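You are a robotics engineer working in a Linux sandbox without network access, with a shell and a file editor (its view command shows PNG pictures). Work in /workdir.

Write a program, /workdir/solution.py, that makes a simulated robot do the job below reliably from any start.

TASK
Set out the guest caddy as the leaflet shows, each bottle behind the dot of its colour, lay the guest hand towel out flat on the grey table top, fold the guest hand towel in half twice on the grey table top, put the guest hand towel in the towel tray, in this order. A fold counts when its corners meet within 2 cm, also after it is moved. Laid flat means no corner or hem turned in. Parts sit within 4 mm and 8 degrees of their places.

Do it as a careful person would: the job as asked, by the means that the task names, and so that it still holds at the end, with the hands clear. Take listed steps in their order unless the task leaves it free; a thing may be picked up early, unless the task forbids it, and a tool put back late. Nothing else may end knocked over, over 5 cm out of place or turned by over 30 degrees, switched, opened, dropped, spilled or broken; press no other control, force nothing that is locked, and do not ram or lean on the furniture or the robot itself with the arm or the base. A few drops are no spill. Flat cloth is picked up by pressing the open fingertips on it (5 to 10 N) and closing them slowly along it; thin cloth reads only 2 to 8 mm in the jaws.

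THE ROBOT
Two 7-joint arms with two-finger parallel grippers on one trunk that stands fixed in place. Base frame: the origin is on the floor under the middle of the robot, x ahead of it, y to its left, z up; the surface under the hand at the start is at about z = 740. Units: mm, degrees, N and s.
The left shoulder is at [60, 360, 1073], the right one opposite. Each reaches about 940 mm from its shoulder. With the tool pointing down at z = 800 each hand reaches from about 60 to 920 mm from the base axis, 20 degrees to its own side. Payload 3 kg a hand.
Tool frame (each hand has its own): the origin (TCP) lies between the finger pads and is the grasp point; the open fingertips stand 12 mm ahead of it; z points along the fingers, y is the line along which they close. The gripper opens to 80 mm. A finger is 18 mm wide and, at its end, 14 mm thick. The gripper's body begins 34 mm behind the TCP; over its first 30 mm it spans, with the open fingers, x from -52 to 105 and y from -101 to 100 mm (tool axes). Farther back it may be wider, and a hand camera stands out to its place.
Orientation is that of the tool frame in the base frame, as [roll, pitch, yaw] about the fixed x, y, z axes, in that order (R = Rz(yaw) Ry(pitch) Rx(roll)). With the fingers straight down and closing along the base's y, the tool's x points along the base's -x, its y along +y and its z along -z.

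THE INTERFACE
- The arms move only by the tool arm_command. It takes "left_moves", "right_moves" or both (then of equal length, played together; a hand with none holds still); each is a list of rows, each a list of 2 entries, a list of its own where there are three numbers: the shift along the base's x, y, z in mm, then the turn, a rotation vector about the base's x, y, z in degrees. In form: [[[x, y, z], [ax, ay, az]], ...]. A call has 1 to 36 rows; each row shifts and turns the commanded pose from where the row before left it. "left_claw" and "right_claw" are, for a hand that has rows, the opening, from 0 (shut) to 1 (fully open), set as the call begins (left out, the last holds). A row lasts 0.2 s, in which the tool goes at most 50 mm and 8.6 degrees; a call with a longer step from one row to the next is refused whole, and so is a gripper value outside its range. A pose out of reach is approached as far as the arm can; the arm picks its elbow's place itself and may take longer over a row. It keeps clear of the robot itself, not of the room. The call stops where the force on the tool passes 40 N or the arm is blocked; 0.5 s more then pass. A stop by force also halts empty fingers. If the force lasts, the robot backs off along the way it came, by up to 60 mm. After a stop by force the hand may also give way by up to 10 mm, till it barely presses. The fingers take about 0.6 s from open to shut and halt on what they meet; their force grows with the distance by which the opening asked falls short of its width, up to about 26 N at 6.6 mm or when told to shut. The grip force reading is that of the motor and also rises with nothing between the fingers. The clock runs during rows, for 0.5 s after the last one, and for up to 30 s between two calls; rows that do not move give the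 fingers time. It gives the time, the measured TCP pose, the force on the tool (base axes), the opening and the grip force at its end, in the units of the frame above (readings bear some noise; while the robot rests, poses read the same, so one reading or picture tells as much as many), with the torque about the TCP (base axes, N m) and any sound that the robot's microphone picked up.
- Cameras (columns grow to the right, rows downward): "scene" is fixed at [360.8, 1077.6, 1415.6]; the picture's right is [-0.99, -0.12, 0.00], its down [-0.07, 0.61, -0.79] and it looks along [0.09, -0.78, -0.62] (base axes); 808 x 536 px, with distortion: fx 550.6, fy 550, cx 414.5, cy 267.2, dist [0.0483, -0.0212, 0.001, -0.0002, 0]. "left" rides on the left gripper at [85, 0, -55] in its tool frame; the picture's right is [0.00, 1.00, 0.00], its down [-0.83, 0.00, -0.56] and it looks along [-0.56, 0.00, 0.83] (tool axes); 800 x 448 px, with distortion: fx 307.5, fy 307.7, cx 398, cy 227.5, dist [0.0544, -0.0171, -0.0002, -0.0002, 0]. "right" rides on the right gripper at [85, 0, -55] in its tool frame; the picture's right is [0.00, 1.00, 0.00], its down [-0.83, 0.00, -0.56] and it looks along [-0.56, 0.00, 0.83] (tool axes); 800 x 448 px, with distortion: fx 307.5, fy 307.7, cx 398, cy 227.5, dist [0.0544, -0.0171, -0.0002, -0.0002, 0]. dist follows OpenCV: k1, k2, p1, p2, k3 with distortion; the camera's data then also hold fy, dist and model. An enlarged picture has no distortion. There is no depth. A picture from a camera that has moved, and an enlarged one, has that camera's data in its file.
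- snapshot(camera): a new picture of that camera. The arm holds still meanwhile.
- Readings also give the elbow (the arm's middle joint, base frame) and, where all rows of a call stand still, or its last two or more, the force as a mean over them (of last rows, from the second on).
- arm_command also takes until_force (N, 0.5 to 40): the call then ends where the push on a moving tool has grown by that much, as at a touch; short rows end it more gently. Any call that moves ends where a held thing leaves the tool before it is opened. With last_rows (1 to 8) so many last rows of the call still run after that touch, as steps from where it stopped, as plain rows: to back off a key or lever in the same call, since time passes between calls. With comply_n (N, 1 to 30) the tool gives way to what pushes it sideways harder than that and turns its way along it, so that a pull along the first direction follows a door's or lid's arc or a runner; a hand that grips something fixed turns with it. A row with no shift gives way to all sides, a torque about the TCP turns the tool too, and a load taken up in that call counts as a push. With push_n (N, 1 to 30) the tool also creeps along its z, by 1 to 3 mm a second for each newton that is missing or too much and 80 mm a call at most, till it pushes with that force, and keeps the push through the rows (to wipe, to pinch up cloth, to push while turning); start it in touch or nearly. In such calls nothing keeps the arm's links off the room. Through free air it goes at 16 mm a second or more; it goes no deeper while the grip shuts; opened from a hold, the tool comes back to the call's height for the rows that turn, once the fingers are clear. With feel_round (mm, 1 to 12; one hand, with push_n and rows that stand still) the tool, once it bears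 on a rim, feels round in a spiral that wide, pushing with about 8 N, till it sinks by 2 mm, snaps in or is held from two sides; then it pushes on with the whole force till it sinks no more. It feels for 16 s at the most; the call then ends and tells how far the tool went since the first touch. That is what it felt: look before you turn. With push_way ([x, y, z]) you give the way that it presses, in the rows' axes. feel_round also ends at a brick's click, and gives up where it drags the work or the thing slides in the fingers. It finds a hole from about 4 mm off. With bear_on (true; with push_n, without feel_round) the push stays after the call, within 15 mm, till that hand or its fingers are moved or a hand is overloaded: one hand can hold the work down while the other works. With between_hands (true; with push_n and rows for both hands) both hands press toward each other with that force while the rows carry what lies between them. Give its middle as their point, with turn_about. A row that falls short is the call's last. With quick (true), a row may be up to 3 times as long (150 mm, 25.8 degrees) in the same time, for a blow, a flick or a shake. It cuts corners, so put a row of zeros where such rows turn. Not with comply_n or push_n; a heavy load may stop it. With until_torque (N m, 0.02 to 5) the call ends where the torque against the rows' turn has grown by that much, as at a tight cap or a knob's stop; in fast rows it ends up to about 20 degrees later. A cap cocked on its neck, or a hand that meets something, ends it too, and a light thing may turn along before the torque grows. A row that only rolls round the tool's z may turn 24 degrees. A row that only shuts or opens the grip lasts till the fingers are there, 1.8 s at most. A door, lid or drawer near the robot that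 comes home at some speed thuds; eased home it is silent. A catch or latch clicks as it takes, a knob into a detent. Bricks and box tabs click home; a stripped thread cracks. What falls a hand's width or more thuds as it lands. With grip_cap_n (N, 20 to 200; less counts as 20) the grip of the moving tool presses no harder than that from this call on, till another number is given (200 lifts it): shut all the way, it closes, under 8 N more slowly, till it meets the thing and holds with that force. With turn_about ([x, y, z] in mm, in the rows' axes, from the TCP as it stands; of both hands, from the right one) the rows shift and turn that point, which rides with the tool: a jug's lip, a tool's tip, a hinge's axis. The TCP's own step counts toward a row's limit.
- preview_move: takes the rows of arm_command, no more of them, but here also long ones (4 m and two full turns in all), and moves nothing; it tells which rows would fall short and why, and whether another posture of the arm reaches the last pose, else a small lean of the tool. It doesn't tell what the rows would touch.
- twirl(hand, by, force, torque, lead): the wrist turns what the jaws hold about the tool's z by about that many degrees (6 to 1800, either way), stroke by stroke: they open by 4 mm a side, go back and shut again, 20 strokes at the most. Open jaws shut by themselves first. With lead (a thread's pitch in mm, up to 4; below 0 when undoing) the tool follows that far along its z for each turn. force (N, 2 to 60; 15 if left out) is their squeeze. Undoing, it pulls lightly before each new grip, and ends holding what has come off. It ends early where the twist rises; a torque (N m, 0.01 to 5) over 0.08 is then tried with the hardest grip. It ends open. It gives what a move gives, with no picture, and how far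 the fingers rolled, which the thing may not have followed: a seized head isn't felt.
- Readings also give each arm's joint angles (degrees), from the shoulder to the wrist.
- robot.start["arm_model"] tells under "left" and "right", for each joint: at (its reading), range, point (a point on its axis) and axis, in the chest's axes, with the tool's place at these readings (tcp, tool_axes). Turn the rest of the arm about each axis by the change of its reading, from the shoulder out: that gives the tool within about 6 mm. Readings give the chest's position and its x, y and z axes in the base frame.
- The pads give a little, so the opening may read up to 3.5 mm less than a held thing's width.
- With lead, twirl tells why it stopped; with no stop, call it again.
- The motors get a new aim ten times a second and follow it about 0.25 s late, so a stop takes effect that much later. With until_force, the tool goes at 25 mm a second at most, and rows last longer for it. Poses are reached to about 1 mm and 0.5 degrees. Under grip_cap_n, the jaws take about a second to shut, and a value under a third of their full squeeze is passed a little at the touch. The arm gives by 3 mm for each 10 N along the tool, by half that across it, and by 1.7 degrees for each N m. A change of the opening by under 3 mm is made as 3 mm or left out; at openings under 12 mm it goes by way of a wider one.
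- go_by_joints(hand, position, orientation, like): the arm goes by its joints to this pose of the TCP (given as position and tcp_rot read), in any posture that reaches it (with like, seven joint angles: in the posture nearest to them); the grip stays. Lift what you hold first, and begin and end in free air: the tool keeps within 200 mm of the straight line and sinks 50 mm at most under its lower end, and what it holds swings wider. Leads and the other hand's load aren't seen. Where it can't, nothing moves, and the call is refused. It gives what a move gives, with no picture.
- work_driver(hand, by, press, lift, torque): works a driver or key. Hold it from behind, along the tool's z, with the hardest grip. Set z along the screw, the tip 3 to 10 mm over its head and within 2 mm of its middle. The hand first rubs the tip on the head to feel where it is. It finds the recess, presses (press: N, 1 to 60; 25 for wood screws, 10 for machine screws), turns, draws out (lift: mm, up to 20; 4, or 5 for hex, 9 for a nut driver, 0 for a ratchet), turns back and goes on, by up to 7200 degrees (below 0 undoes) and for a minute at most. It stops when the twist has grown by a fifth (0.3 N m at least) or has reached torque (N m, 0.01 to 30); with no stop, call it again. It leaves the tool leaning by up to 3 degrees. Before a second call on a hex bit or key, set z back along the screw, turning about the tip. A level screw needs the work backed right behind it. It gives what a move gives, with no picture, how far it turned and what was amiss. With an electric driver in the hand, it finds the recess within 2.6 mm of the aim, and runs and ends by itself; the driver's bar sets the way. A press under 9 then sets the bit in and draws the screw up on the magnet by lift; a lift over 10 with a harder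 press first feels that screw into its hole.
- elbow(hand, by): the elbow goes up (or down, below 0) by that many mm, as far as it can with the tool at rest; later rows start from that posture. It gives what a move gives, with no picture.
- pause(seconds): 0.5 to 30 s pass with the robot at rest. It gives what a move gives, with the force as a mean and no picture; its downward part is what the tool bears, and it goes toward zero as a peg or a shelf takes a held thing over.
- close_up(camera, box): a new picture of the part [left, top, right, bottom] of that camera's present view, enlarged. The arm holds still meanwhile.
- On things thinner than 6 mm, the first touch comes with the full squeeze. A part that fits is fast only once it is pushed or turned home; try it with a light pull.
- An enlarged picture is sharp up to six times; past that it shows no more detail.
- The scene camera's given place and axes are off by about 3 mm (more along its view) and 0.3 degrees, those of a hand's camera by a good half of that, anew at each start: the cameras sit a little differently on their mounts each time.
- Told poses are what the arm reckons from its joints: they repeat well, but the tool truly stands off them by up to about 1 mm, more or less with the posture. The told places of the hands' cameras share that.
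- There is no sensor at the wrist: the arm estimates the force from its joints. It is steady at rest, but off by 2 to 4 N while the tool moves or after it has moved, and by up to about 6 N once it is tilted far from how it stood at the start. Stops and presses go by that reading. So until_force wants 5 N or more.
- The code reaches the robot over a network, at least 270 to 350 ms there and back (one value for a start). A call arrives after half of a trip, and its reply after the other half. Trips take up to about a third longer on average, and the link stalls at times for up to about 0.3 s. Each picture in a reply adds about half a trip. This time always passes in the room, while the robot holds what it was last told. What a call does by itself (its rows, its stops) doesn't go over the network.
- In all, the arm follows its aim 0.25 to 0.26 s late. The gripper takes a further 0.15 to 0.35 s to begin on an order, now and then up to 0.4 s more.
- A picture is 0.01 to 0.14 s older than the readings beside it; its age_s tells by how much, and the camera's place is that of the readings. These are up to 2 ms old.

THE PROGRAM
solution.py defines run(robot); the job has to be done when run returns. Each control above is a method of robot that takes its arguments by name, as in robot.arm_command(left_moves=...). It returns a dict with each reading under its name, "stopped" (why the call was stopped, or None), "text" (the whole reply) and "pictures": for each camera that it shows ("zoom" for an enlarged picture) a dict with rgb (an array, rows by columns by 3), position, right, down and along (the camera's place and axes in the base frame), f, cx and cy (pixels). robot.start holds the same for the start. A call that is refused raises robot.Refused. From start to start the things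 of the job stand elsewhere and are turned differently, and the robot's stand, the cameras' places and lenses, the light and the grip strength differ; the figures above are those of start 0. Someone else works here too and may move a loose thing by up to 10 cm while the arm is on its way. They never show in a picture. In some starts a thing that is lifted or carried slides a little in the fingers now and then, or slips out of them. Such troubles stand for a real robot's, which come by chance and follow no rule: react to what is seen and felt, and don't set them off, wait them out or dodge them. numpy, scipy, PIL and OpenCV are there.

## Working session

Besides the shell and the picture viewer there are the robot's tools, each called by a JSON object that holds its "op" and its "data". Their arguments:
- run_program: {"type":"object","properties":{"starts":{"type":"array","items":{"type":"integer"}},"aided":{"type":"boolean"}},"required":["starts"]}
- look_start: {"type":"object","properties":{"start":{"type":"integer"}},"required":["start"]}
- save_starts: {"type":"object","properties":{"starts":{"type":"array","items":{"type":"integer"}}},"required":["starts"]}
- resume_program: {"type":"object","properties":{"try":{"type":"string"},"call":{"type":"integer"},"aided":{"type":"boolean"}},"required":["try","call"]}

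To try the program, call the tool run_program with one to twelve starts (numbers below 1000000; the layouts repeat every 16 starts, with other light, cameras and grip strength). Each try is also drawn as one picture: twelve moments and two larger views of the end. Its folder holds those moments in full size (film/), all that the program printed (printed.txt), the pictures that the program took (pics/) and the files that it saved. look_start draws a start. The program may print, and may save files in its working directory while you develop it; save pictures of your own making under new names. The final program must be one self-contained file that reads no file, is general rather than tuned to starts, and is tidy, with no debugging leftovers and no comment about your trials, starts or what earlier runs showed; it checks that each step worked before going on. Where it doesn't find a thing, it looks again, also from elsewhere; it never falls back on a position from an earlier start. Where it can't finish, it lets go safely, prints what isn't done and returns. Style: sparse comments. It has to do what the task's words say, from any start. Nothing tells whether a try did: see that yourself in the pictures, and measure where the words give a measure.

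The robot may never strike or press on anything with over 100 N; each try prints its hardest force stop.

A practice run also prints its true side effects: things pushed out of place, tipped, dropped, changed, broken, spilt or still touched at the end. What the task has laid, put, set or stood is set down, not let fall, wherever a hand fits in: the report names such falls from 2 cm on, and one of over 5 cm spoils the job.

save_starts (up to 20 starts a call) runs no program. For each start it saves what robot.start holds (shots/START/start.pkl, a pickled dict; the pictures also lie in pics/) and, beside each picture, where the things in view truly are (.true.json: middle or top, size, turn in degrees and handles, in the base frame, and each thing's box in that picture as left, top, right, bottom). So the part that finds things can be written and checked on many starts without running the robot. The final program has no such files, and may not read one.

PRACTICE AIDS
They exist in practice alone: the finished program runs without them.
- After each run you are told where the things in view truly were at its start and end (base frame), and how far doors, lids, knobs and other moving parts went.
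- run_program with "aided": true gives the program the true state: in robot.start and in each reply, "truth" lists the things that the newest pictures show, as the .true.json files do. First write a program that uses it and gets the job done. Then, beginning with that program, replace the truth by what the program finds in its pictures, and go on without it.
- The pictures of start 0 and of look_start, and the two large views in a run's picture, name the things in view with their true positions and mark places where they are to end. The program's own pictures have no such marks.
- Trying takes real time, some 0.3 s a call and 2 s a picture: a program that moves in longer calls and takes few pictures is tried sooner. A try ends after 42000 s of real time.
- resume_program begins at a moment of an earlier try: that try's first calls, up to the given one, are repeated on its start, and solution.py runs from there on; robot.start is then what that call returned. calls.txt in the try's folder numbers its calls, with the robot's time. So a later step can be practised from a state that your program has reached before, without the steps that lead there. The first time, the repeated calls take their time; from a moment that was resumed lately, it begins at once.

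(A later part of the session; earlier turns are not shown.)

```bash
cd /workdir; sed -n 420,719p src/g_towel.py; cat src/h_main.py
```

```text
        if not (self.carry(*lifted, *swing(lifted[1], steps[0]), step=35) and self.carry(*steps[1:])):
            return self.put_down()
        self.where = self.near + (180, 0)
        self.release(poses)

    def drag(self, outline, spot, shift):
        """Draws the cloth near the spot over the table."""
        poses = self.plain_grip(outline, spot)
        if poses and self.pleat(poses):
            lifted = raised(self.held(poses), 12)
            self.carry(lifted, eased({hand: moved(pose, shift) for hand, pose in lifted.items()}), step=15)
            self.release(poses, 70)
        return poses is not None

    def draw_in(self, outline, first, second):
        """Draws a hem that can't be pinched to where both hands have room at it."""
        blocks, ends, shifts = self.bench.blocks(), np.array([first.at, second.at]), lattice((-160, 160), (-160, 160), step=20)
        places, body = ends + shifts[:, None], outline.points[::10] + 0.7 * shifts[:, None]
        room, clear = (np.min([block.beside(points) for block in blocks], (0, 2)) for points in (places, body))
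        outside = places - places.clip((max(self.bench.edge + 50, 385), -270), (700, 270))
        cost = (norm(shifts, axis=1) + 3 * norm(outside, axis=2).sum(1) + 4 * (70 - room).clip(0) + 4 * (10 - clear).clip(0)
                + 8 * (self.bench.edge + 15 - body[..., 0].min(1)).clip(0))
        shift = shifts[np.argmin(cost + 1000 * (norm(shifts, axis=1) < 35))]
        self.hint = ends + shift, -2.5
        return self.drag(outline, ends.mean(0) + 65 * left_of(unit(second.at - first.at)), shift + 30 * unit(shift))

    def draw_aside(self):
        """Draws the towel away from the caddy, and off the parts that it covers."""
        outline, middle = self.look(), self.bench.caddy[:2, 3]
        nearest = outline.points[norm(outline.points - middle, axis=1).argmin()]
        away = unit(unit(outline.middle - nearest) + (0, 1))
        self.drag(outline, nearest + 95 * unit(outline.middle - nearest), 130 * away)

    def spread(self, outline):
        """One round toward a flat towel: it is laid by the likeliest hem."""
        (spots, weight), self.hint = self.hint, ([], 0)

        def doubt(hem):
            return hem[0] + weight * all(any(norm(end.at - spot) < 75 for spot in spots) for end in hem[1:])

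        pinch, hems = deeper(SINGLE, self.misses), sorted(outline.hems(), key=doubt)[:8]
        if outline.is_rectangle(*SHAPES[1]) and self.peels < 2:
            pinch, hems = TOP_LAYER._replace(outer=TOP_LAYER.outer + 1 + 2 * self.peels), [(0, *outline.end_corners(self.hem_end))]
            self.peels += 1
        elif self.packet or any(outline.is_rectangle(*SHAPES[1], ahead) for ahead in (0, 90)):
            hems = []
        if self.misses > 3 or self.misses and outline.points[:, 0].min() < self.bench.edge:
            hems = []
        for hem in hems:
            ends, second_best = hem[1:], doubt(hem) > doubt(hems[0]) + 0.7
            if second_best and outline.area < 0.7 and self.slides < 2:
                self.slides += 1
                if self.draw_in(outline, *hems[0][1:]):
                    return
            poses = next(filter(self.hover, self.hem_grips(*ends, pinch)), None)
            if poses:
                self.slides, self.hint = 0, ([end.at for end in ends], 2 * self.misses - 1)
                if not self.pinch(poses, pinch):
                    return
                doubled = max(map(self.arms.gap, HANDS)) > 4.85 + 0.7 * pinch.layers or doubt(hem) > 6
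                if doubled and pinch.layers > 1:
                    return self.release(HANDS, pinch.gap)
                self.hint, self.peels = ([], 0), self.peels * doubled
                return self.lay(poses, doubled)
        self.misses = self.slides = self.peels = 0
        self.shake_out(outline)

    # ---- folding

    def take_hem(self, stroke, pinch):
        """Looks at two corners again from above them, and pinches them; gives the distance between them."""
        inward = across(stroke.starts, midway(stroke.targets) - midway(stroke.starts))
        corners = self.sight(stroke.starts, -inward, pinch.layers, 30)
        if not corners:
            return None
        poses = {hand: pinching(hand, corners[hand], facing(corners)[hand], inward, pinch, stroke.pitches[hand]) for hand in HANDS}
        if not self.pinch(poses, pinch):
            return None
        if min(map(self.arms.gap, HANDS)) < 2.4 * pinch.taken:
            self.misses += 1
            return self.release(HANDS, pinch.gap)
        return norm(np.subtract(*corners.values()))

    def turn_over(self, strokes, pinch, length, aim):
        """Carries a hem over the towel's middle; in the first fold the whole towel is drawn along to the far end of the site.
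        It aims by the corners that it sees at the targets. Gives the stroke as it was done, if it was."""
        pinch = deeper(pinch, self.misses)
        stroke = next((s for s in strokes if s.cost < math.inf and self.hover(s.picks, s.drops)), None)
        span = stroke and self.take_hem(stroke, pinch)
        self.idle = 0 if span else self.idle + 1
        if not span:
            return None
        targets = stroke.targets
        onward = across(targets, midway(targets) - midway(stroke.starts))
        flap, low = length / 2 - pinch.in_jaws, TABLE + 6 + 12 * pinch.taken

        def over(back, z):
            corners, along = aim(targets, span), facing(targets)
            poses = {hand: on_hem(hand, corners[hand] + pinch.from_side * along[hand] - back * onward, along[hand],
                                  onward, z, stroke.pitches[hand]) for hand in HANDS}
            return eased(poses, onward) if z > low + 30 else poses

        def arc(along, up):
            return over(length / 2 - along * flap, low + up * flap)

        peel = [{hand: moved(pose, 15 * onward, 40) for hand, pose in self.held(HANDS).items()}]
        peel += [over(back, TABLE + z) for back, z in ((271, 195), (211, 234), (178, 175))] if pinch.layers == 1 else [
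            arc(-0.55, 0.65), arc(-0.05, 0.92)]
        for steps, within in ((peel, 70), (None, 25)):
            if not self.carry(*(steps or (arc(0.4, 0.8), arc(0.64, 0.5), arc(0.82, 0.25)))):
                return self.put_down()
            targets = self.sight(targets, onward, pinch.layers, within) or targets
            onward = across(targets, onward)
        if not self.carry(arc(0.95, 0.06), arc(1, 0), arc(1, 0), step=15):
            return self.put_down()
        self.release(HANDS, pinch.gap + 6)
        self.where, self.hem_end, self.peels, self.packet = midway(targets) - length / 4 * onward, 0.0, 0, pinch.layers > 1
        return stroke._replace(targets=targets)

    def gauge(self, hand, target, normals, layers):
        """Along the two normals: how far the top layer's corner, and how far the outermost, lie beyond the target."""
        view = self.eyes.look(hand)
        top = top_corner(view, target, normals, layers)
        outer = Outline(view, layers).square_corner(target, heading(normals.sum(0)), 50)
        return None if top is None or outer is None else (normals @ (top - target), normals @ (outer - target))

    def allowance(self):
        """When patience is at an end, a less neat towel is put away rather than none."""
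        late = self.arms.now["t"] - PATIENCE
        return MEET if late < 0 else 1.3 * MEET if late < 300 else 2 * MEET

    def scatter(self, stroke, lead):
        """From the corners that the first fold has brought together, how far apart all four will lie after the second."""
        targets, along, seen = stroke.targets, facing(stroke.targets), {}
        onward = across(targets, AHEAD)
        self.arms.follow(together(eased({hand: on_hem(hand, targets[hand] + 22 * along[hand] + 55 * onward, along[hand], onward,
                                                      TABLE + 135, stroke.pitches[hand]) for hand in HANDS})), gap=80)
        for hand in HANDS:
            seen[hand] = self.gauge(hand, targets[hand], np.array([onward, -along[hand]]), 2)
            if not seen[hand]:
                return math.inf
        staying, turning = seen[lead][0] + (1.5, 2), seen[OTHER[lead]][0] + (3, 0)
        self.set_aside = staying[1]
        return max(norm(staying), 28 - 0.9 * self.set_aside, abs(turning[0] - 7))

    def first_fold(self, outline):
        lead = "left" if self.sideways > 0 else "right"

        def aim(targets, span):
            along, onward = facing(targets)[OTHER[lead]], across(targets, AHEAD)
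            slack = max(1, norm(np.subtract(*targets.values())) - span)
            # A thin grip holds less of the hem.
            ahead = {hand: np.interp(self.arms.gap(hand), (3.1, 4.3), (7, 0)) for hand in HANDS}
            return {hand: targets[hand] + (SET_ASIDE + sense * slack / 2) * along + (ahead[hand] - short) * onward
                    for hand, sense, short in ((lead, -1, 6), (OTHER[lead], 1, 10))}

        stroke = self.turn_over(self.first_strokes(outline.quad(), self.far, self.bench.blocks()), SINGLE, LENGTH, aim)
        return 1 if stroke and self.scatter(stroke, lead) < self.allowance() else 0

    def second_fold(self, outline):
        def aim(targets, span):
            # Carrying the packet will shift its upper half toward the hem end.
            return {hand: corner - (4, 3 * self.sideways) for hand, corner in respaced(targets, span - 2).items()}

        stroke = self.turn_over(self.second_strokes(outline.quad(), self.sideways, self.bench.blocks()), DOUBLE, WIDTH, aim)
        if not stroke:
            return 1
        lowest = max(stroke.targets.values(), key=lambda corner: corner[0]) - (0, self.set_aside * self.sideways)
        self.apart["table"] = self.square_up(self.look(4), self.allowance() - 2, lowest)
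        return 2 if self.apart["table"] < self.allowance() else 0

    # ---- the packet

    def in_tray(self, points):
        local = carry(np.linalg.inv(self.bench.tray), at_height(points, TABLE))[..., :2]
        return bool((np.abs(local) < TRAY_ROOM + 4).all())

    def floor(self, xy):
        return TRAY_FLOOR if self.in_tray(xy) else TABLE

    def ways_to_move(self, outline, middle, directions):
        """(cost, way, pinch, steps): the hem end is pinched, lifted till the packet hangs, and trailed down."""
        quad, blocks = outline.quad(self.hem_end), self.bench.blocks(hollow=True)
        along, under = unit(quad[1] - quad[0]), self.floor(outline.middle) - TABLE
        inward, hanging, end = left_of(along), FOLDED_LENGTH - PACKET.in_jaws, FOLDED_LENGTH / 2 - PACKET.in_jaws - 8
        aside = self.sideways * (norm(quad[1] - quad[0]) / 2 - 55)
        spot = quad[:2].mean(0) + aside * along
        for hand, sense, onward in itertools.product(HANDS, (1, -1), directions):
            picks = [moved(pinching(hand, spot, sense * along, inward, PACKET, pitch), z=under) for pitch in range(-18, 19, 6)]
            cost, pick = min(((strain(hand, pose) + abs(pose[4:] @ along) + crowding(moved(pose, z=3), PACKET.gap, blocks), pose)
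                              for pose in picks), key=cost_of)
            yaw = easy_yaw(hand, middle, pick[3] + heading(onward) - heading(-inward) + 4 * self.sideways)
            steps = [eased({hand: moved(pick, (back * hanging + 25) * inward, up * hanging + 35)})
                     for back, up in ((0.03, 0), (0.2, 0.5), (0.4, 1.2))]
            steps += [eased({hand: tips_at(middle + (aside - 14 * self.sideways) * left_of(onward) + (end - back * hanging) * onward,
                                           TRAY_FLOOR + 28 + up * hanging, yaw)}, onward)
                      for back, up in ((1.05, 1.25), (1.03, 0.88), (0.82, 0.65), (0.42, 0.3), (0.18, 0.08), (0, 0))]
            cost += sum(strain(hand, step[hand]) + 0.2 * norm(step[hand][4:]) for step in steps[3:]) / 3 + 0.05 * abs(yaw - pick[3])
            yield cost + norm(steps[-1][hand][4:]), onward, {hand: pick}, steps

    def transfer(self, outline, middle, directions):
        """Moves the packet, to lie there with its hem end toward one of the directions."""
        ways = sorted(self.ways_to_move(outline, middle, directions), key=cost_of)
        onward, poses, steps = next((w[1:] for w in ways if w[0] < math.inf and self.hover(w[2], *w[3])), (None,) * 3)
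        taken = poses and self.pinch(poses, PACKET)
        self.idle = 0 if taken else self.idle + 1
        if not taken:
            return False
        if not (self.carry(*steps[:4]) and self.arms.hold(poses, 3) and self.carry(*steps[4:])):
            return self.put_down()
        self.release(poses, 80)
        self.where, self.hem_end = middle, heading(onward)
        return True

    def inspect(self, outline):
        """Where the packet's top corner lies, the way from there to the outermost, and the normals of its two open sides."""
        quad = outline.quad(self.hem_end)
        corner, onward = quad[int(self.sideways > 0)], unit(quad[0] - quad[3] + quad[1] - quad[2])
        normals = np.array([onward, self.sideways * left_of(onward)])
        rated = []
        for hand, yaw, slant in itertools.product(HANDS, range(0, 360, 30), (0, 12, 24)):
            pose = looking(vec(corner - 5 * normals.sum(0), TABLE + 20), 210, easy_yaw(hand, corner, yaw), slant)
            rated.append((strain(hand, pose) + slant + 0.1 * abs(wrap(yaw - azimuth(hand, corner))), hand, pose))
        _, hand, pose = min(rated, key=cost_of)
        self.bench.park(OTHER[hand])
        self.arms.travel(hand, pose, self.bench.headroom(), gap=80)
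        seen = self.gauge(hand, corner, normals, 4)
        return seen and (corner + seen[0] @ normals, (seen[1] - seen[0]) @ normals, normals)

    def take_corner(self, outline, seen=None, lift=-1.5):
        """Pinches the packet's top corner alone; gives the hand and its pose if it holds."""
        seen = seen or self.inspect(outline)
        if not seen:
            return None
        corner, _, (onward, outward) = seen
        blocks, under, rated = self.bench.blocks(hollow=True), self.floor(corner) - TABLE, []
        pinch = TOP_CORNER._replace(outer=TOP_CORNER.outer + lift)
        for hand, sense, pitch in itertools.product(HANDS, (1, -1), range(-24, 25, 8)):
            pose = pinching(hand, corner + (sense - 1) * pinch.from_side * onward, -sense * onward, -outward, pinch, pitch)
            pose = moved(pose, z=under)
            rated.append((strain(hand, pose) + 0.4 * abs(pitch) + crowding(moved(pose, z=2), pinch.gap, blocks, room=5), {hand: pose}))
        poses = next((poses for cost, poses in sorted(rated, key=cost_of)[:5] if cost < math.inf and self.hover(poses)), None)
        return poses if poses and self.pinch(poses, pinch) else None

    def square_up(self, outline, wanted, lowest=None):
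        """How far apart the four corners lie, if need be after a tug at the top one. The lowest can't be seen."""
        lift, tugs, overhang = 0.0, 0, 0.0
        for tries in range(4):
            seen = outline.is_rectangle(*SHAPES[2], self.hem_end) and self.inspect(outline)
            if not seen:
                return math.inf
            corner, beyond, normals = seen
            if lowest is not None and not tries:
                overhang = norm(corner + beyond - lowest) - 5
            apart = max(norm(beyond) - 1, overhang)
            useful = overhang < wanted and apart < 2 * MEET and (not tugs or apart >= self.allowance() and normals[0] @ beyond > 8)
            if apart < wanted or not useful or tugs == 2 or tries == 3:
                return apart
            poses = self.take_corner(outline, seen, lift)
            single = poses and max(map(self.arms.gap, poses)) < 7.5
            lift += 0 if single else 2.5 if poses else -2
            if single:
                held, shift, tugs = self.held(poses), (0.7, 0.8) * (normals @ beyond) @ normals, tugs + 1
                self.carry(*[{hand: moved(pose, share * shift, z) for hand, pose in held.items()}
                             for share, z in ((0, 8), (1, 8), (1, 4))], step=4)
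            if poses:
                self.release(poses, TOP_CORNER.gap + 6)
            outline = self.look(4)

    def stow(self, outline):
        self.bench.find_tray()
        tray = self.bench.tray[:2]
        if not self.transfer(self.look(4), tray[:, 3], [tray[:, 0], -tray[:, 0]]):
            return 2
        outline = self.look(4)
        if not self.in_tray(outline.points):
            return 2
        self.apart["tray"] = self.square_up(outline, self.allowance())
        return 3 if self.apart["tray"] < self.allowance() else 0

    def advance(self, folds):
        """Takes the next step with a towel that should have so many folds; gives how many it has then, 3 once it is stowed."""
        outline = self.look(2 ** folds)
        if self.idle > 3:
            self.idle = 0
            self.choose_site()
        elif outline.is_rectangle(*SHAPES[folds], self.hem_end * (folds == 2)):
            return (self.first_fold, self.second_fold, self.stow)[folds](outline)
        self.spread(outline)
        return 0

    def put_away(self):
        """Begins again whenever a fold isn't neat. True if the corners met, on the table and in the tray."""
        self.choose_site()
        folds = 0
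        while folds < 3:
            if self.arms.now["t"] > PATIENCE + 500 + 70 * folds:
                raise GiveUp("the towel doesn't come out neatly folded")
            folds = self.advance(folds)
        return max(self.apart.values()) < MEET


# ---------------------------------------------------------------- the job

def do_job(bench, undone):
    caddy = Caddy(bench)
    view = bench.get_bearings()
    caddy.read_dots(view)
    towel = Towel(bench)
    undone["caddy"] = caddy.set_out(view)
    for _ in range(2):
        if undone["caddy"]:
            towel.draw_aside()
            undone["caddy"] = caddy.set_out()
    undone["towel"] = [] if towel.put_away() else ["its corners meeting within 2 cm"]
    undone["caddy"] = ["the last check"]
    caddy.look_over()
    undone["caddy"] = caddy.set_out()


def run(robot):
    bench = Bench(robot)
    undone = {"caddy": [part.name for part in bench.parts], "towel": ["folding it and putting it in the tray"]}
    try:
        do_job(bench, undone)
    except Exception as reason:
        print("Stopped:", reason)
    bench.clear_hands()
    print("\n".join(f"Not done, {job}: {', '.join(what)}" for job, what in undone.items() if what) or "Done.")
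```

```bash
cd /workdir; cat src/e_caddy.py
```

```text
# ---------------------------------------------------------------- the caddy

Plan = namedtuple("Plan", "cost hand pick place start goal")
HOVER, CARRY = 70.0, 125.0
NUDGES = [(0, 0), (0, 0), (0, 1), (0, -1), (1, 0.4), (-1, -0.4), (1, -0.8), (-1, 0.8)]
OUTLOOKS = [(-100, 0), (-60, -190), (-60, 190), (-220, 0), (-60, 450)]


class Caddy:
    def __init__(self, bench):
        self.bench, self.arms, self.eyes, self.parts = bench, bench.arms, bench.eyes, bench.parts
        self.brush, self.dish, self.soap = self.parts[4:]

    def read_dots(self, view):
        hues = view.hue[view.index(view.pixels(carry(self.bench.caddy, DOTS)))]
        order = min(itertools.permutations(range(3)),
                    key=lambda order: sum(abs(wrap(hues[i] - COLOURS[c][0])) for i, c in zip(order, BOTTLE_COLOURS)))
        for part, i in zip(self.parts, order):
            part.seat = vec(BOTTLE_HOLE_X, DOTS[i][1], CADDY_FLOOR)

    def seat(self, part):
        return self.bench.caddy @ rigid(np.eye(3), part.seat)

    # ---- seeing

    def taller(self, part):
        top = part.block(part.frame).top
        return [body for p in self.parts if p.frame is not None and p.block(p.frame).top > top + 12 for body in p.bodies()]

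    def in_the_open(self, part, frame):
        """True if nothing but the table is known to be there for it to rest on."""
        return all(block.beside(carry(frame, part.outline())[:, :2]).min() > 5 for block in self.obstacles(part))

    def leeway(self, part, frame):
        return part.freedoms(frame, 8) if self.in_the_open(part, frame) else part.leeway(frame)

    def refit(self, part, view, close=False):
        view = view.without(self.taller(part))
        frame, score = fit(part.shape, part.frame, [view], part.freedoms(part.frame, 8), part.middle())
        if close and part.strayed and score < 0.5:
            guesses = [frame] + [frame @ rigid(turn(y=180), (0, 0, part.height))] * (part.round and not stands(frame))
            frame, score = max((fit(part.shape, guess, [view], self.leeway(part, guess), part.middle()) for guess in guesses),
                               key=lambda found: found[1])
        good = score > 0.38 and (part.shape.matches(view, frame) > 0.5 or close and score > 0.45)
        part.frame, part.strayed = frame if good else None, part.strayed or not good
        return good

    def likely_spots(self):
        middle = self.bench.caddy[:2, 3]
        spots = lattice(((self.bench.edge or 150) - 30, middle[0] + 130), (middle[1] - 350, middle[1] + 620), step=4)
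        if self.bench.leaflet is None:
            return spots
        local = carry(np.linalg.inv(self.bench.leaflet), at_height(spots, TABLE))
        return spots[(local[:, 0] < 0) | (np.abs(local[:, 1]) > 260)]

    def detect(self, part, view):
        """Finds a part that is still as it was laid ready."""
        z, rotations = part.rests[-1 if part is self.brush else 0]
        found = search(part.shape, [view], self.likely_spots(), z, rotations, part.freedoms(rotations[0], 8)[:3])
        part.frame = next((frame for score, colour, frame in found if score > 0.45 and colour > 0.6), None)

    def recover(self, part, views):
        """Finds a part that may have fallen onto anything; that takes two views."""
        spots, best = self.likely_spots(), (0.3, None)
        colours = [probes[0][0] for probes in (part.shape.probes, part.shape.fallen)]
        shown = np.any([views[0].shows(colour, at_height(spots, TABLE + 30)) for colour in colours], 0)
        spots = spots[cKDTree(spots[shown]).query(spots, distance_upper_bound=part.height + 30)[0] < math.inf]
        for lift, (z, rotations) in itertools.product((0, 10, 30), part.rests):
            for *_, frame in search(part.shape, views, spots, z + lift, rotations, on_table(6, 5), 0.6, 2):
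                floating = self.in_the_open(part, frame) and carry(frame, part.outline())[:, 2].min() > TABLE + 4
                for about, roll in itertools.product((0, 180), (0, -100, 100)) if part is self.brush else [(0, 0)]:
                    rolled = frame @ rigid(turn(y=about) @ turn(z=roll), (0, 0, part.height * about / 180))
                    middle = carry(rolled, (0, 0, part.height / 2))
                    rolled, score = fit(part.shape, rolled, views, self.leeway(part, rolled), middle)
                    rating = score - 0.2 * floating
                    if score > 0.45 and rating > best[0] and min(part.shape.matches(view, rolled) for view in views) > 0.35:
                        best = rating, rolled
            if best[0] > 0.66 and self.in_the_open(part, best[1]):
                break
        part.frame = best[1]
        if part.frame is not None:
            part.frame[2, 3] += max(0, TABLE - carry(part.frame, part.outline())[:, 2].min())

    def note_rest(self):
        frame = self.brush.frame
        if frame is not None and not stands(frame) and abs(frame[2, 3] - 757) < 3 and frame[2, 1] > 0.8:
            self.bench.rest = [Block(carry(frame, (0, 0, z)), TABLE + top, (half, 16), heading(frame[:, 2]))
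                               for z, top, half in ((60, 6, 40), (27, 18, 7), (93, 18, 7))]

    def survey(self, wanted, view=None):
        """Brings the places of the loose parts up to date; looks from more places for the wanted one."""
        views = []
        for shift in OUTLOOKS:
            views.append(view or self.bench.look_at(self.bench.caddy[:2, 3] + shift))
            view, loose = None, [part for part in self.parts if not part.home]
            if len(views) == 1:
                self.bench.spot_caddy(views[0])
                self.bench.spot_cloth(views[0])
                for part in loose:
                    if part.frame is not None:
                        self.refit(part, views[0])
            for part in [part for part in loose if part.frame is None]:
                if not part.strayed:
                    self.detect(part, views[-1])
                for earlier in views[:-1]:
                    if part.frame is None and (part is wanted or part.strayed and len(views) == 2):
                        self.recover(part, [earlier, views[-1]])
            if wanted.frame is not None and (len(views) > 1 or all(part.frame is not None for part in loose)):
                break
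        self.note_rest()

    def is_home(self, part, view):
        self.bench.spot_caddy(view, part.bodies(self.seat(part)))
        seat = self.seat(part) @ upright((0, 0), -2 * (part is self.soap))
        freedoms, within = part.freedoms(seat, 4) + [slide((0, 0, 1), 2)], 4
        if part is self.dish:
            freedoms, within = on_table(3) + [slide((0, 0, 1), 3), pivot((1, 0, 0), 5), pivot((0, 1, 0), 8)], 6.5
        frame, score = fit(part.shape, seat, [view], freedoms, carry(seat, (0, 0, 8)))
        error = frame[:3, 3] - seat[:3, 3]
        part.home = score > 0.3 and norm(error[:2]) < within and abs(error[2]) < 5.5 and norm(frame[:2, 2]) < 0.06
        part.frame = seat if part.home else None
        return part.home

    def see_brush_in_hole(self, view):
        """It may lean there."""
        seat = self.seat(self.brush)
        about = carry(seat, (0, 0, 13))
        frame, _ = fit(BRUSH, seat, [view], [pivot(axis, 7) for axis in np.eye(3)[:2]], about)
        frame, score = fit_brush(view, frame, about)
        return frame if score > 0.15 else None

    def still_home(self, part, view):
        frame, score = fit(part.shape, part.frame, [view.without(self.taller(part))], part.freedoms(part.frame, 4))
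        return score > 0.2 and part.shape.matches(view, frame) > 0.25 and norm((frame - part.frame)[:2, 3]) < 7

    def look_over(self):
        """Notes the parts that no view shows in their places any more."""
        doubted = [part for part in self.parts if part.home and part is not self.brush
                   and not (part is self.dish and self.soap.home)]
        for shift in OUTLOOKS[:4]:
            if doubted:
                view = self.bench.look_at(self.bench.caddy[:2, 3] + shift, 400)
                self.bench.spot_caddy(view)
                doubted = [part for part in doubted if not self.still_home(part, view)]
        for part in doubted:
            part.frame, part.home, part.strayed = None, False, True
        if self.brush.home:
            self.right_brush(1.35)

    # ---- planning

    def holds(self, hand, part, frame, grip, gap, blocks):
        """(cost, pose, frame) for each way to hold the part there with this grip."""
        found = []
        for angle in part.turns:
            turned = frame @ upright((0, 0), 0, angle)
            pose = pose_of(hand, turned @ grip)
            cost = strain(hand, pose) + strain(hand, moved(pose, z=HOVER)) + 0.05 * norm(pose[4:])
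            if cost < math.inf and norm(pose[4:]) < 88:
                cost += crowding(pose, gap, blocks, [part.block(frame)])
                found.append((cost, pose, turned))
        return [hold for hold in found if hold[0] < math.inf]

    def options(self, part, start, goals, blocks):
        found = []
        for hand, (extra, grip) in itertools.product(HANDS, part.grips):
            picks = self.holds(hand, part, start, grip, part.spread, blocks)
            if not picks:
                continue
            places = [hold for goal in goals for hold in self.holds(hand, part, goal, grip, part.width + 9, blocks)]
            yaw = self.arms.pose(hand)[3]
            plans = [Plan(extra + first + second + 0.03 * abs(pick[3] - place[3]) + 0.02 * abs(pick[3] - yaw)
                          + 30 * (hand == "left"), hand, pick, place, start, goal)
                     for first, pick, _ in picks for second, place, goal in places]
            found += sorted(plans, key=lambda plan: plan.cost)[:3]
        return sorted(found, key=lambda plan: plan.cost)

    def checked(self, plans):
        for plan in plans[:10]:
            hand, hover = plan.hand, moved(plan.pick, z=HOVER)
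            self.bench.park(OTHER[hand])
            path = self.arms.route(hand, self.arms.pose(hand), hover, self.bench.headroom()) + [plan.pick]
            path += self.arms.route(hand, plan.pick, plan.place, max(plan.pick[2], plan.place[2]) + HOVER)
            if self.arms.can_follow({hand: path}):
                return plan
        return None

    def free_frames(self, part, blocks):
        """Frames on the open table from which the part can be put into the caddy."""
        middle, edge = self.bench.caddy[:2, 3], self.bench.edge or 390
        spots = lattice((edge + 80, middle[0] + 60), (middle[1] - 260, middle[1] + 360), step=30)
        room = np.min([block.beside(spots) for block in blocks], 0)
        ease = np.minimum(room, 75) - 0.3 * np.abs(norm(spots - SHOULDER["right"][:2], axis=1) - 520).clip(130)
        frames, chosen = [], []
        for spot in spots[np.argsort(-ease)]:
            if len(chosen) < 6 and all(norm(spot - other) > 55 for other in chosen):
                chosen.append(spot)
                if part is self.brush:
                    frames += [self.squared(part, rigid(lying(a), vec(spot - 84 * way(a), TABLE + 5.7)), part.frame)
                               for a in range(0, 360, 30)]
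                else:
                    frames += [upright(spot, TABLE, a) for a in range(0, 180, 180 if part.round else 45)]
        rated = []
        for frame in frames:
            points = carry(frame, part.outline())
            clear = min(*(points[:, :2].min(0) - (edge + 40, middle[1] - 300)), *(block.distance(points) for block in blocks))
            tried = any(norm((frame - old)[:3, 3]) < 45 and frame[:3, 2] @ old[:3, 2] > 0.9 for old in part.dead_ends)
            plans = self.options(part, frame, self.seats(part), blocks) if clear > 10 and not tried else []
            rated += [(plans[0].cost - min(clear, 25), frame, plans[:2])] if plans else []
        return list(itertools.islice((frame for _, frame, plans in sorted(rated, key=cost_of)[:20] if self.checked(plans)), 8))

    def squared(self, part, frame, like):
        """The jaws roll a lying brush onto its back or its side, whichever is nearer."""
        if part is not self.brush or stands(frame):
            return frame
        return frame @ upright((0, 0), 0, 90 * np.clip(round(roll_of(like) / 90), -1, 1) - roll_of(frame))

    def seats(self, part):
        on_its_side = part is self.brush and abs(part.frame[2, 0]) > 0.7
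        return [self.seat(part) @ upright((0, 0), 0, yaw) for yaw in range(0, 360, 90 if on_its_side else 360)]

    def obstacles(self, part):
        return self.bench.blocks(part) + [Heap(self.bench.cloth, TABLE + 20, 9)]

    def plan(self, part):
        """A plan, and whether it ends in the caddy or on a better spot of the table."""
        start, blocks = self.squared(part, part.frame, part.frame), self.obstacles(part)
        plan = self.checked(self.options(part, start, self.seats(part), blocks))
        if plan:
            return plan, True
        part.dead_ends.append(start)
        return self.checked(self.options(part, start, self.free_frames(part, blocks), blocks)), False

    def carrying_height(self, part, hand, goal, held):
        """As low as leaves room under the part and round the hand all the way."""
        start, blocks = self.arms.pose(hand), self.obstacles(part)
        for height in max(start[2], goal[2] + part.rim + 22) + np.arange(0, CARRY, 20):
            path = [pose for pose in self.arms.route(hand, moved(start, z=height - start[2]), goal, height)
                    if pose[2] >= height]
            path = np.vstack([np.linspace(a, b, 10) for a, b in zip([moved(start, z=height - start[2])] + path, path)])
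            points = np.vstack([carry(frame_of(pose) @ held, part.outline()) for pose in path]) - (0, 0, 14)
            if (min(block.distance(points) for block in blocks) > 6
                    and all(crowding(pose, part.width, blocks) < 10 for pose in path)):
                break
        return height

    # ---- handling

    def grasp(self, part, hand, pose):
        arms = self.arms
        arms.move(hand, moved(pose, z=45), moved(pose, z=45), moved(pose, z=45), gap=part.spread)
        arms.move(hand, pose, step=8, until_force=10)
        if arms.pose(hand)[2] < pose[2] + 3:
            arms.settle(hand, pose)
            arms.hold([hand], gap=0, grip_cap_n=20)
            if self.holding(part, hand):
                return True
        self.let_go(hand)
        return False

    def pick(self, part, plan):
        self.arms.travel(plan.hand, moved(plan.pick, z=HOVER), self.bench.headroom(), gap=80)
        if not self.refit(part, self.eyes.look(plan.hand), close=True):
            return False
        if part.frame[:3, 2] @ plan.start[:3, 2] < 0:
            return False
        shift = self.squared(part, part.frame, plan.start) @ np.linalg.inv(plan.start)
        part.frame, part.strayed = None, True
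        return self.grasp(part, plan.hand, pose_of(plan.hand, shift @ frame_of(plan.pick)))

    def holding(self, part, hand):
        return 0.5 * part.width < self.arms.gap(hand) < part.width + 7

    def let_go(self, hand):
        self.arms.hold([hand], gap=max(self.arms.gap(hand), 0) + 9)
        pose = self.arms.pose(hand)
        if norm(pose[4:]) > 45:
            pose[:3] -= 32 * axes(pose)[:, 2]
        self.arms.move(hand, pose, moved(pose, z=85 - 0.5 * norm(pose[4:])), step=25)
        self.arms.hold([hand], gap=80)

    def gauge(self, part, hand, held, view):
        """The part's frame in the tool's, as this picture shows it; None if it doesn't."""
        tool = self.arms.frame(hand)
        x, y, z = tool[:3, :3].T
        best = 0.22, None
        for slip, swing in ((0, 4), (0, 20), (12, 12), (22, 12))[:2 + 2 * (part.height > 50)]:
            freedoms = [slide(x, 4), slide(z, 7 if slip else 4), pivot(y, swing), slide(y, 1.5)]
            freedoms += [pivot(x, min(swing + 2, 8))] * (part in (self.dish, self.soap))
            frame, score = fit(part.shape, upright((0, 0), -slip) @ tool @ held, [view], freedoms, tool[:3, 3])
            if score > best[0] + 0.08:
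                best = score, np.linalg.inv(tool) @ frame
            if score > 0.55:
                break
        return best[1]

    def gauge_brush(self, hand, held):
        """The held brush is seen end-on by its own hand's camera, so the other one looks at it."""
        arms, other = self.arms, OTHER[hand]
        shown = vec(540, 170 * SIDE[hand], 1040, -180 * SIDE[hand], 60, 0)
        if not arms.travel(hand, shown, 1020, step=40) and not self.holding(self.brush, hand):
            return None
        middle = carry(arms.frame(hand) @ held, (0, 0, 90))
        arms.travel(other, looking(middle, 370, 90 * SIDE[hand], 64), 1080)
        seen = self.gauge(self.brush, hand, held, self.eyes.look(other))
        self.bench.park(other)
        if seen is None:
            return None
        slip = carry(held @ np.linalg.inv(seen), np.zeros(3))
        return rigid(seen[:3, :3], seen[:3, 3] + seen[:3, :3] @ held[:3, :3].T @ slip * (norm(slip) < 4.5))

    def aim(self, part, hand, held):
        """Looks at the held part and the caddy under it; gives the part's frame in the tool's."""
        view = self.eyes.look(hand)
        if part is not self.brush:
            held = self.gauge(part, hand, held, view)
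        if held is not None:
            tool = self.arms.frame(hand)
            hidden = part.bodies(tool @ held)
            if part is self.brush:
                frame, score = fit(CADDY, self.bench.caddy, [view.without(hidden + self.bench.bodies())],
                                   [slide(vec(unit(tool[:2, 1]), 0), 4)])
                self.bench.caddy = frame if score > 0.3 else self.bench.caddy
            else:
                self.bench.spot_caddy(view, hidden)
        return held

    def lower(self, hand, pose, force=6):
        """Gives the height above the pose at which the hand came to a stop."""
        self.arms.move(hand, moved(pose, z=-2), step=4, until_force=force)
        return self.arms.pose(hand)[2] - pose[2]

    def stir(self, hand, pose, rim):
        """Sinks in small circles, so that the part finds the way in by itself."""
        self.arms.move(hand, *[moved(pose, 1.7 * way(60 * k), rim + 2 - k / 5) for k in range(30)], until_force=9)

    def insert(self, part, plan, held):
        arms, hand = self.arms, plan.hand
        place = np.linalg.inv(self.bench.caddy) @ plan.goal
        if part is self.brush and not stands(plan.start):
            held = self.gauge_brush(hand, held)
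        for attempt, nudge in enumerate([(0, 0)] * 2 + NUDGES):
            if held is not None and 0 < attempt < 4 and self.holding(part, hand):
                held = self.aim(part, hand, held)
            if held is None or not self.holding(part, hand):
                return False
            pose = pose_of(hand, self.bench.caddy @ place @ np.linalg.inv(held))
            pose = moved(pose, vec(nudge) * (1.0 if part is self.dish else 2.8))
            above = moved(pose, z=part.rim + (25, 14, 7)[min(attempt, 2)])
            if norm((arms.pose(hand) - pose)[:2]) > 15:
                height = self.carrying_height(part, hand, pose, held)
                if not arms.travel(hand, moved(pose, z=height - pose[2]), height, step=30) or attempt:
                    continue
            if attempt == 0:
                continue
            arms.move(hand, moved(above, z=max(arms.pose(hand)[2] - above[2], 0)), above, above, step=30)
            arms.settle(hand, above)
            if attempt > 1:
                if part is self.dish:
                    self.stir(hand, pose, part.rim)
                short = self.lower(hand, pose)
                if 3 < short < part.rim - 6 or short > part.rim + 4:
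                    short = self.lower(hand, pose, 9)
                if short < (6 if part is self.soap else 3.5):
                    return True
                arms.move(hand, above)
        return False

    def set_down(self, part, hand, pose, held):
        self.arms.travel(hand, moved(pose, z=35), self.carrying_height(part, hand, moved(pose, z=20), held), step=30)
        self.lower(hand, pose, 8)

    def right_brush(self, lenience=1.0):
        """Looks at the brush in its hole from above, and sets it straight by its head where it needs that."""
        arms, brush = self.arms, self.brush
        hand = HANDS[int(self.seat(brush)[1, 3] < 60)]
        for tries in range(6):
            brush.frame = self.seat(brush)
            hover = eased({hand: vec(carry(brush.frame, (0, 0, 226)), -90 * SIDE[hand], 0, 0)})[hand]
            self.bench.park(OTHER[hand])
            arms.travel(hand, hover, self.bench.headroom(), gap=80)
            view = self.eyes.look(hand)
            self.bench.spot_caddy(view)
            brush.frame, seat = self.see_brush_in_hole(view), self.seat(brush)
            brush.home, brush.strayed = brush.frame is not None, True
            if not brush.home:
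                break
            off = max(norm(carry(brush.frame - seat, (0, 4, 84))[:2]) / 3.2, abs(heading(seat[:3, :3].T @ brush.frame[:3, 0])) / 7.5)
            if off < lenience + 0.05 * tries:
                break
            plan = tries < 5 and self.checked(self.options(brush, brush.frame, [seat], self.obstacles(brush)))
            if plan and arms.travel(plan.hand, moved(plan.pick, z=HOVER)) and self.grasp(brush, plan.hand, plan.pick):
                arms.move(plan.hand, moved(plan.pick, z=2), moved(plan.place, z=2), step=5)
                arms.settle(plan.hand, plan.place)
                self.let_go(plan.hand)

    def put_in(self, part):
        plan, direct = self.plan(part)
        if not plan or not self.pick(part, plan):
            return plan is not None
        arms, hand = self.arms, plan.hand
        taken, held = arms.pose(hand), np.linalg.inv(frame_of(plan.place)) @ plan.goal
        arms.move(hand, moved(taken, z=25), step=12)
        done = direct and self.insert(part, plan, held)
        if not done and self.holding(part, hand):
            self.set_down(part, hand, taken if direct else plan.place, held)
        self.let_go(hand)
        if done and part is self.brush:
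            self.right_brush()
        elif done and not self.is_home(part, self.eyes.look(hand)) and part is not self.dish:
            self.is_home(part, self.bench.look_at(self.seat(part)[:2, 3] - (30, 0), 340))
        return True

    def missing(self):
        return [part.name for part in self.parts if not part.home]

    def set_out(self, view=None):
        """Goes through the parts as long as that gets further; gives the names of those that aren't in place."""
        for _ in range(4):
            before = self.missing()
            for part in self.parts:
                for _ in range(8):
                    if part.home or part is self.soap and not self.dish.home:
                        break
                    self.survey(part, view)
                    view = None
                    if part.frame is None or not self.put_in(part):
                        break
            if before and not self.missing():
                self.look_over()
            if self.missing() in (before, []):
                break
        return self.missing()
```

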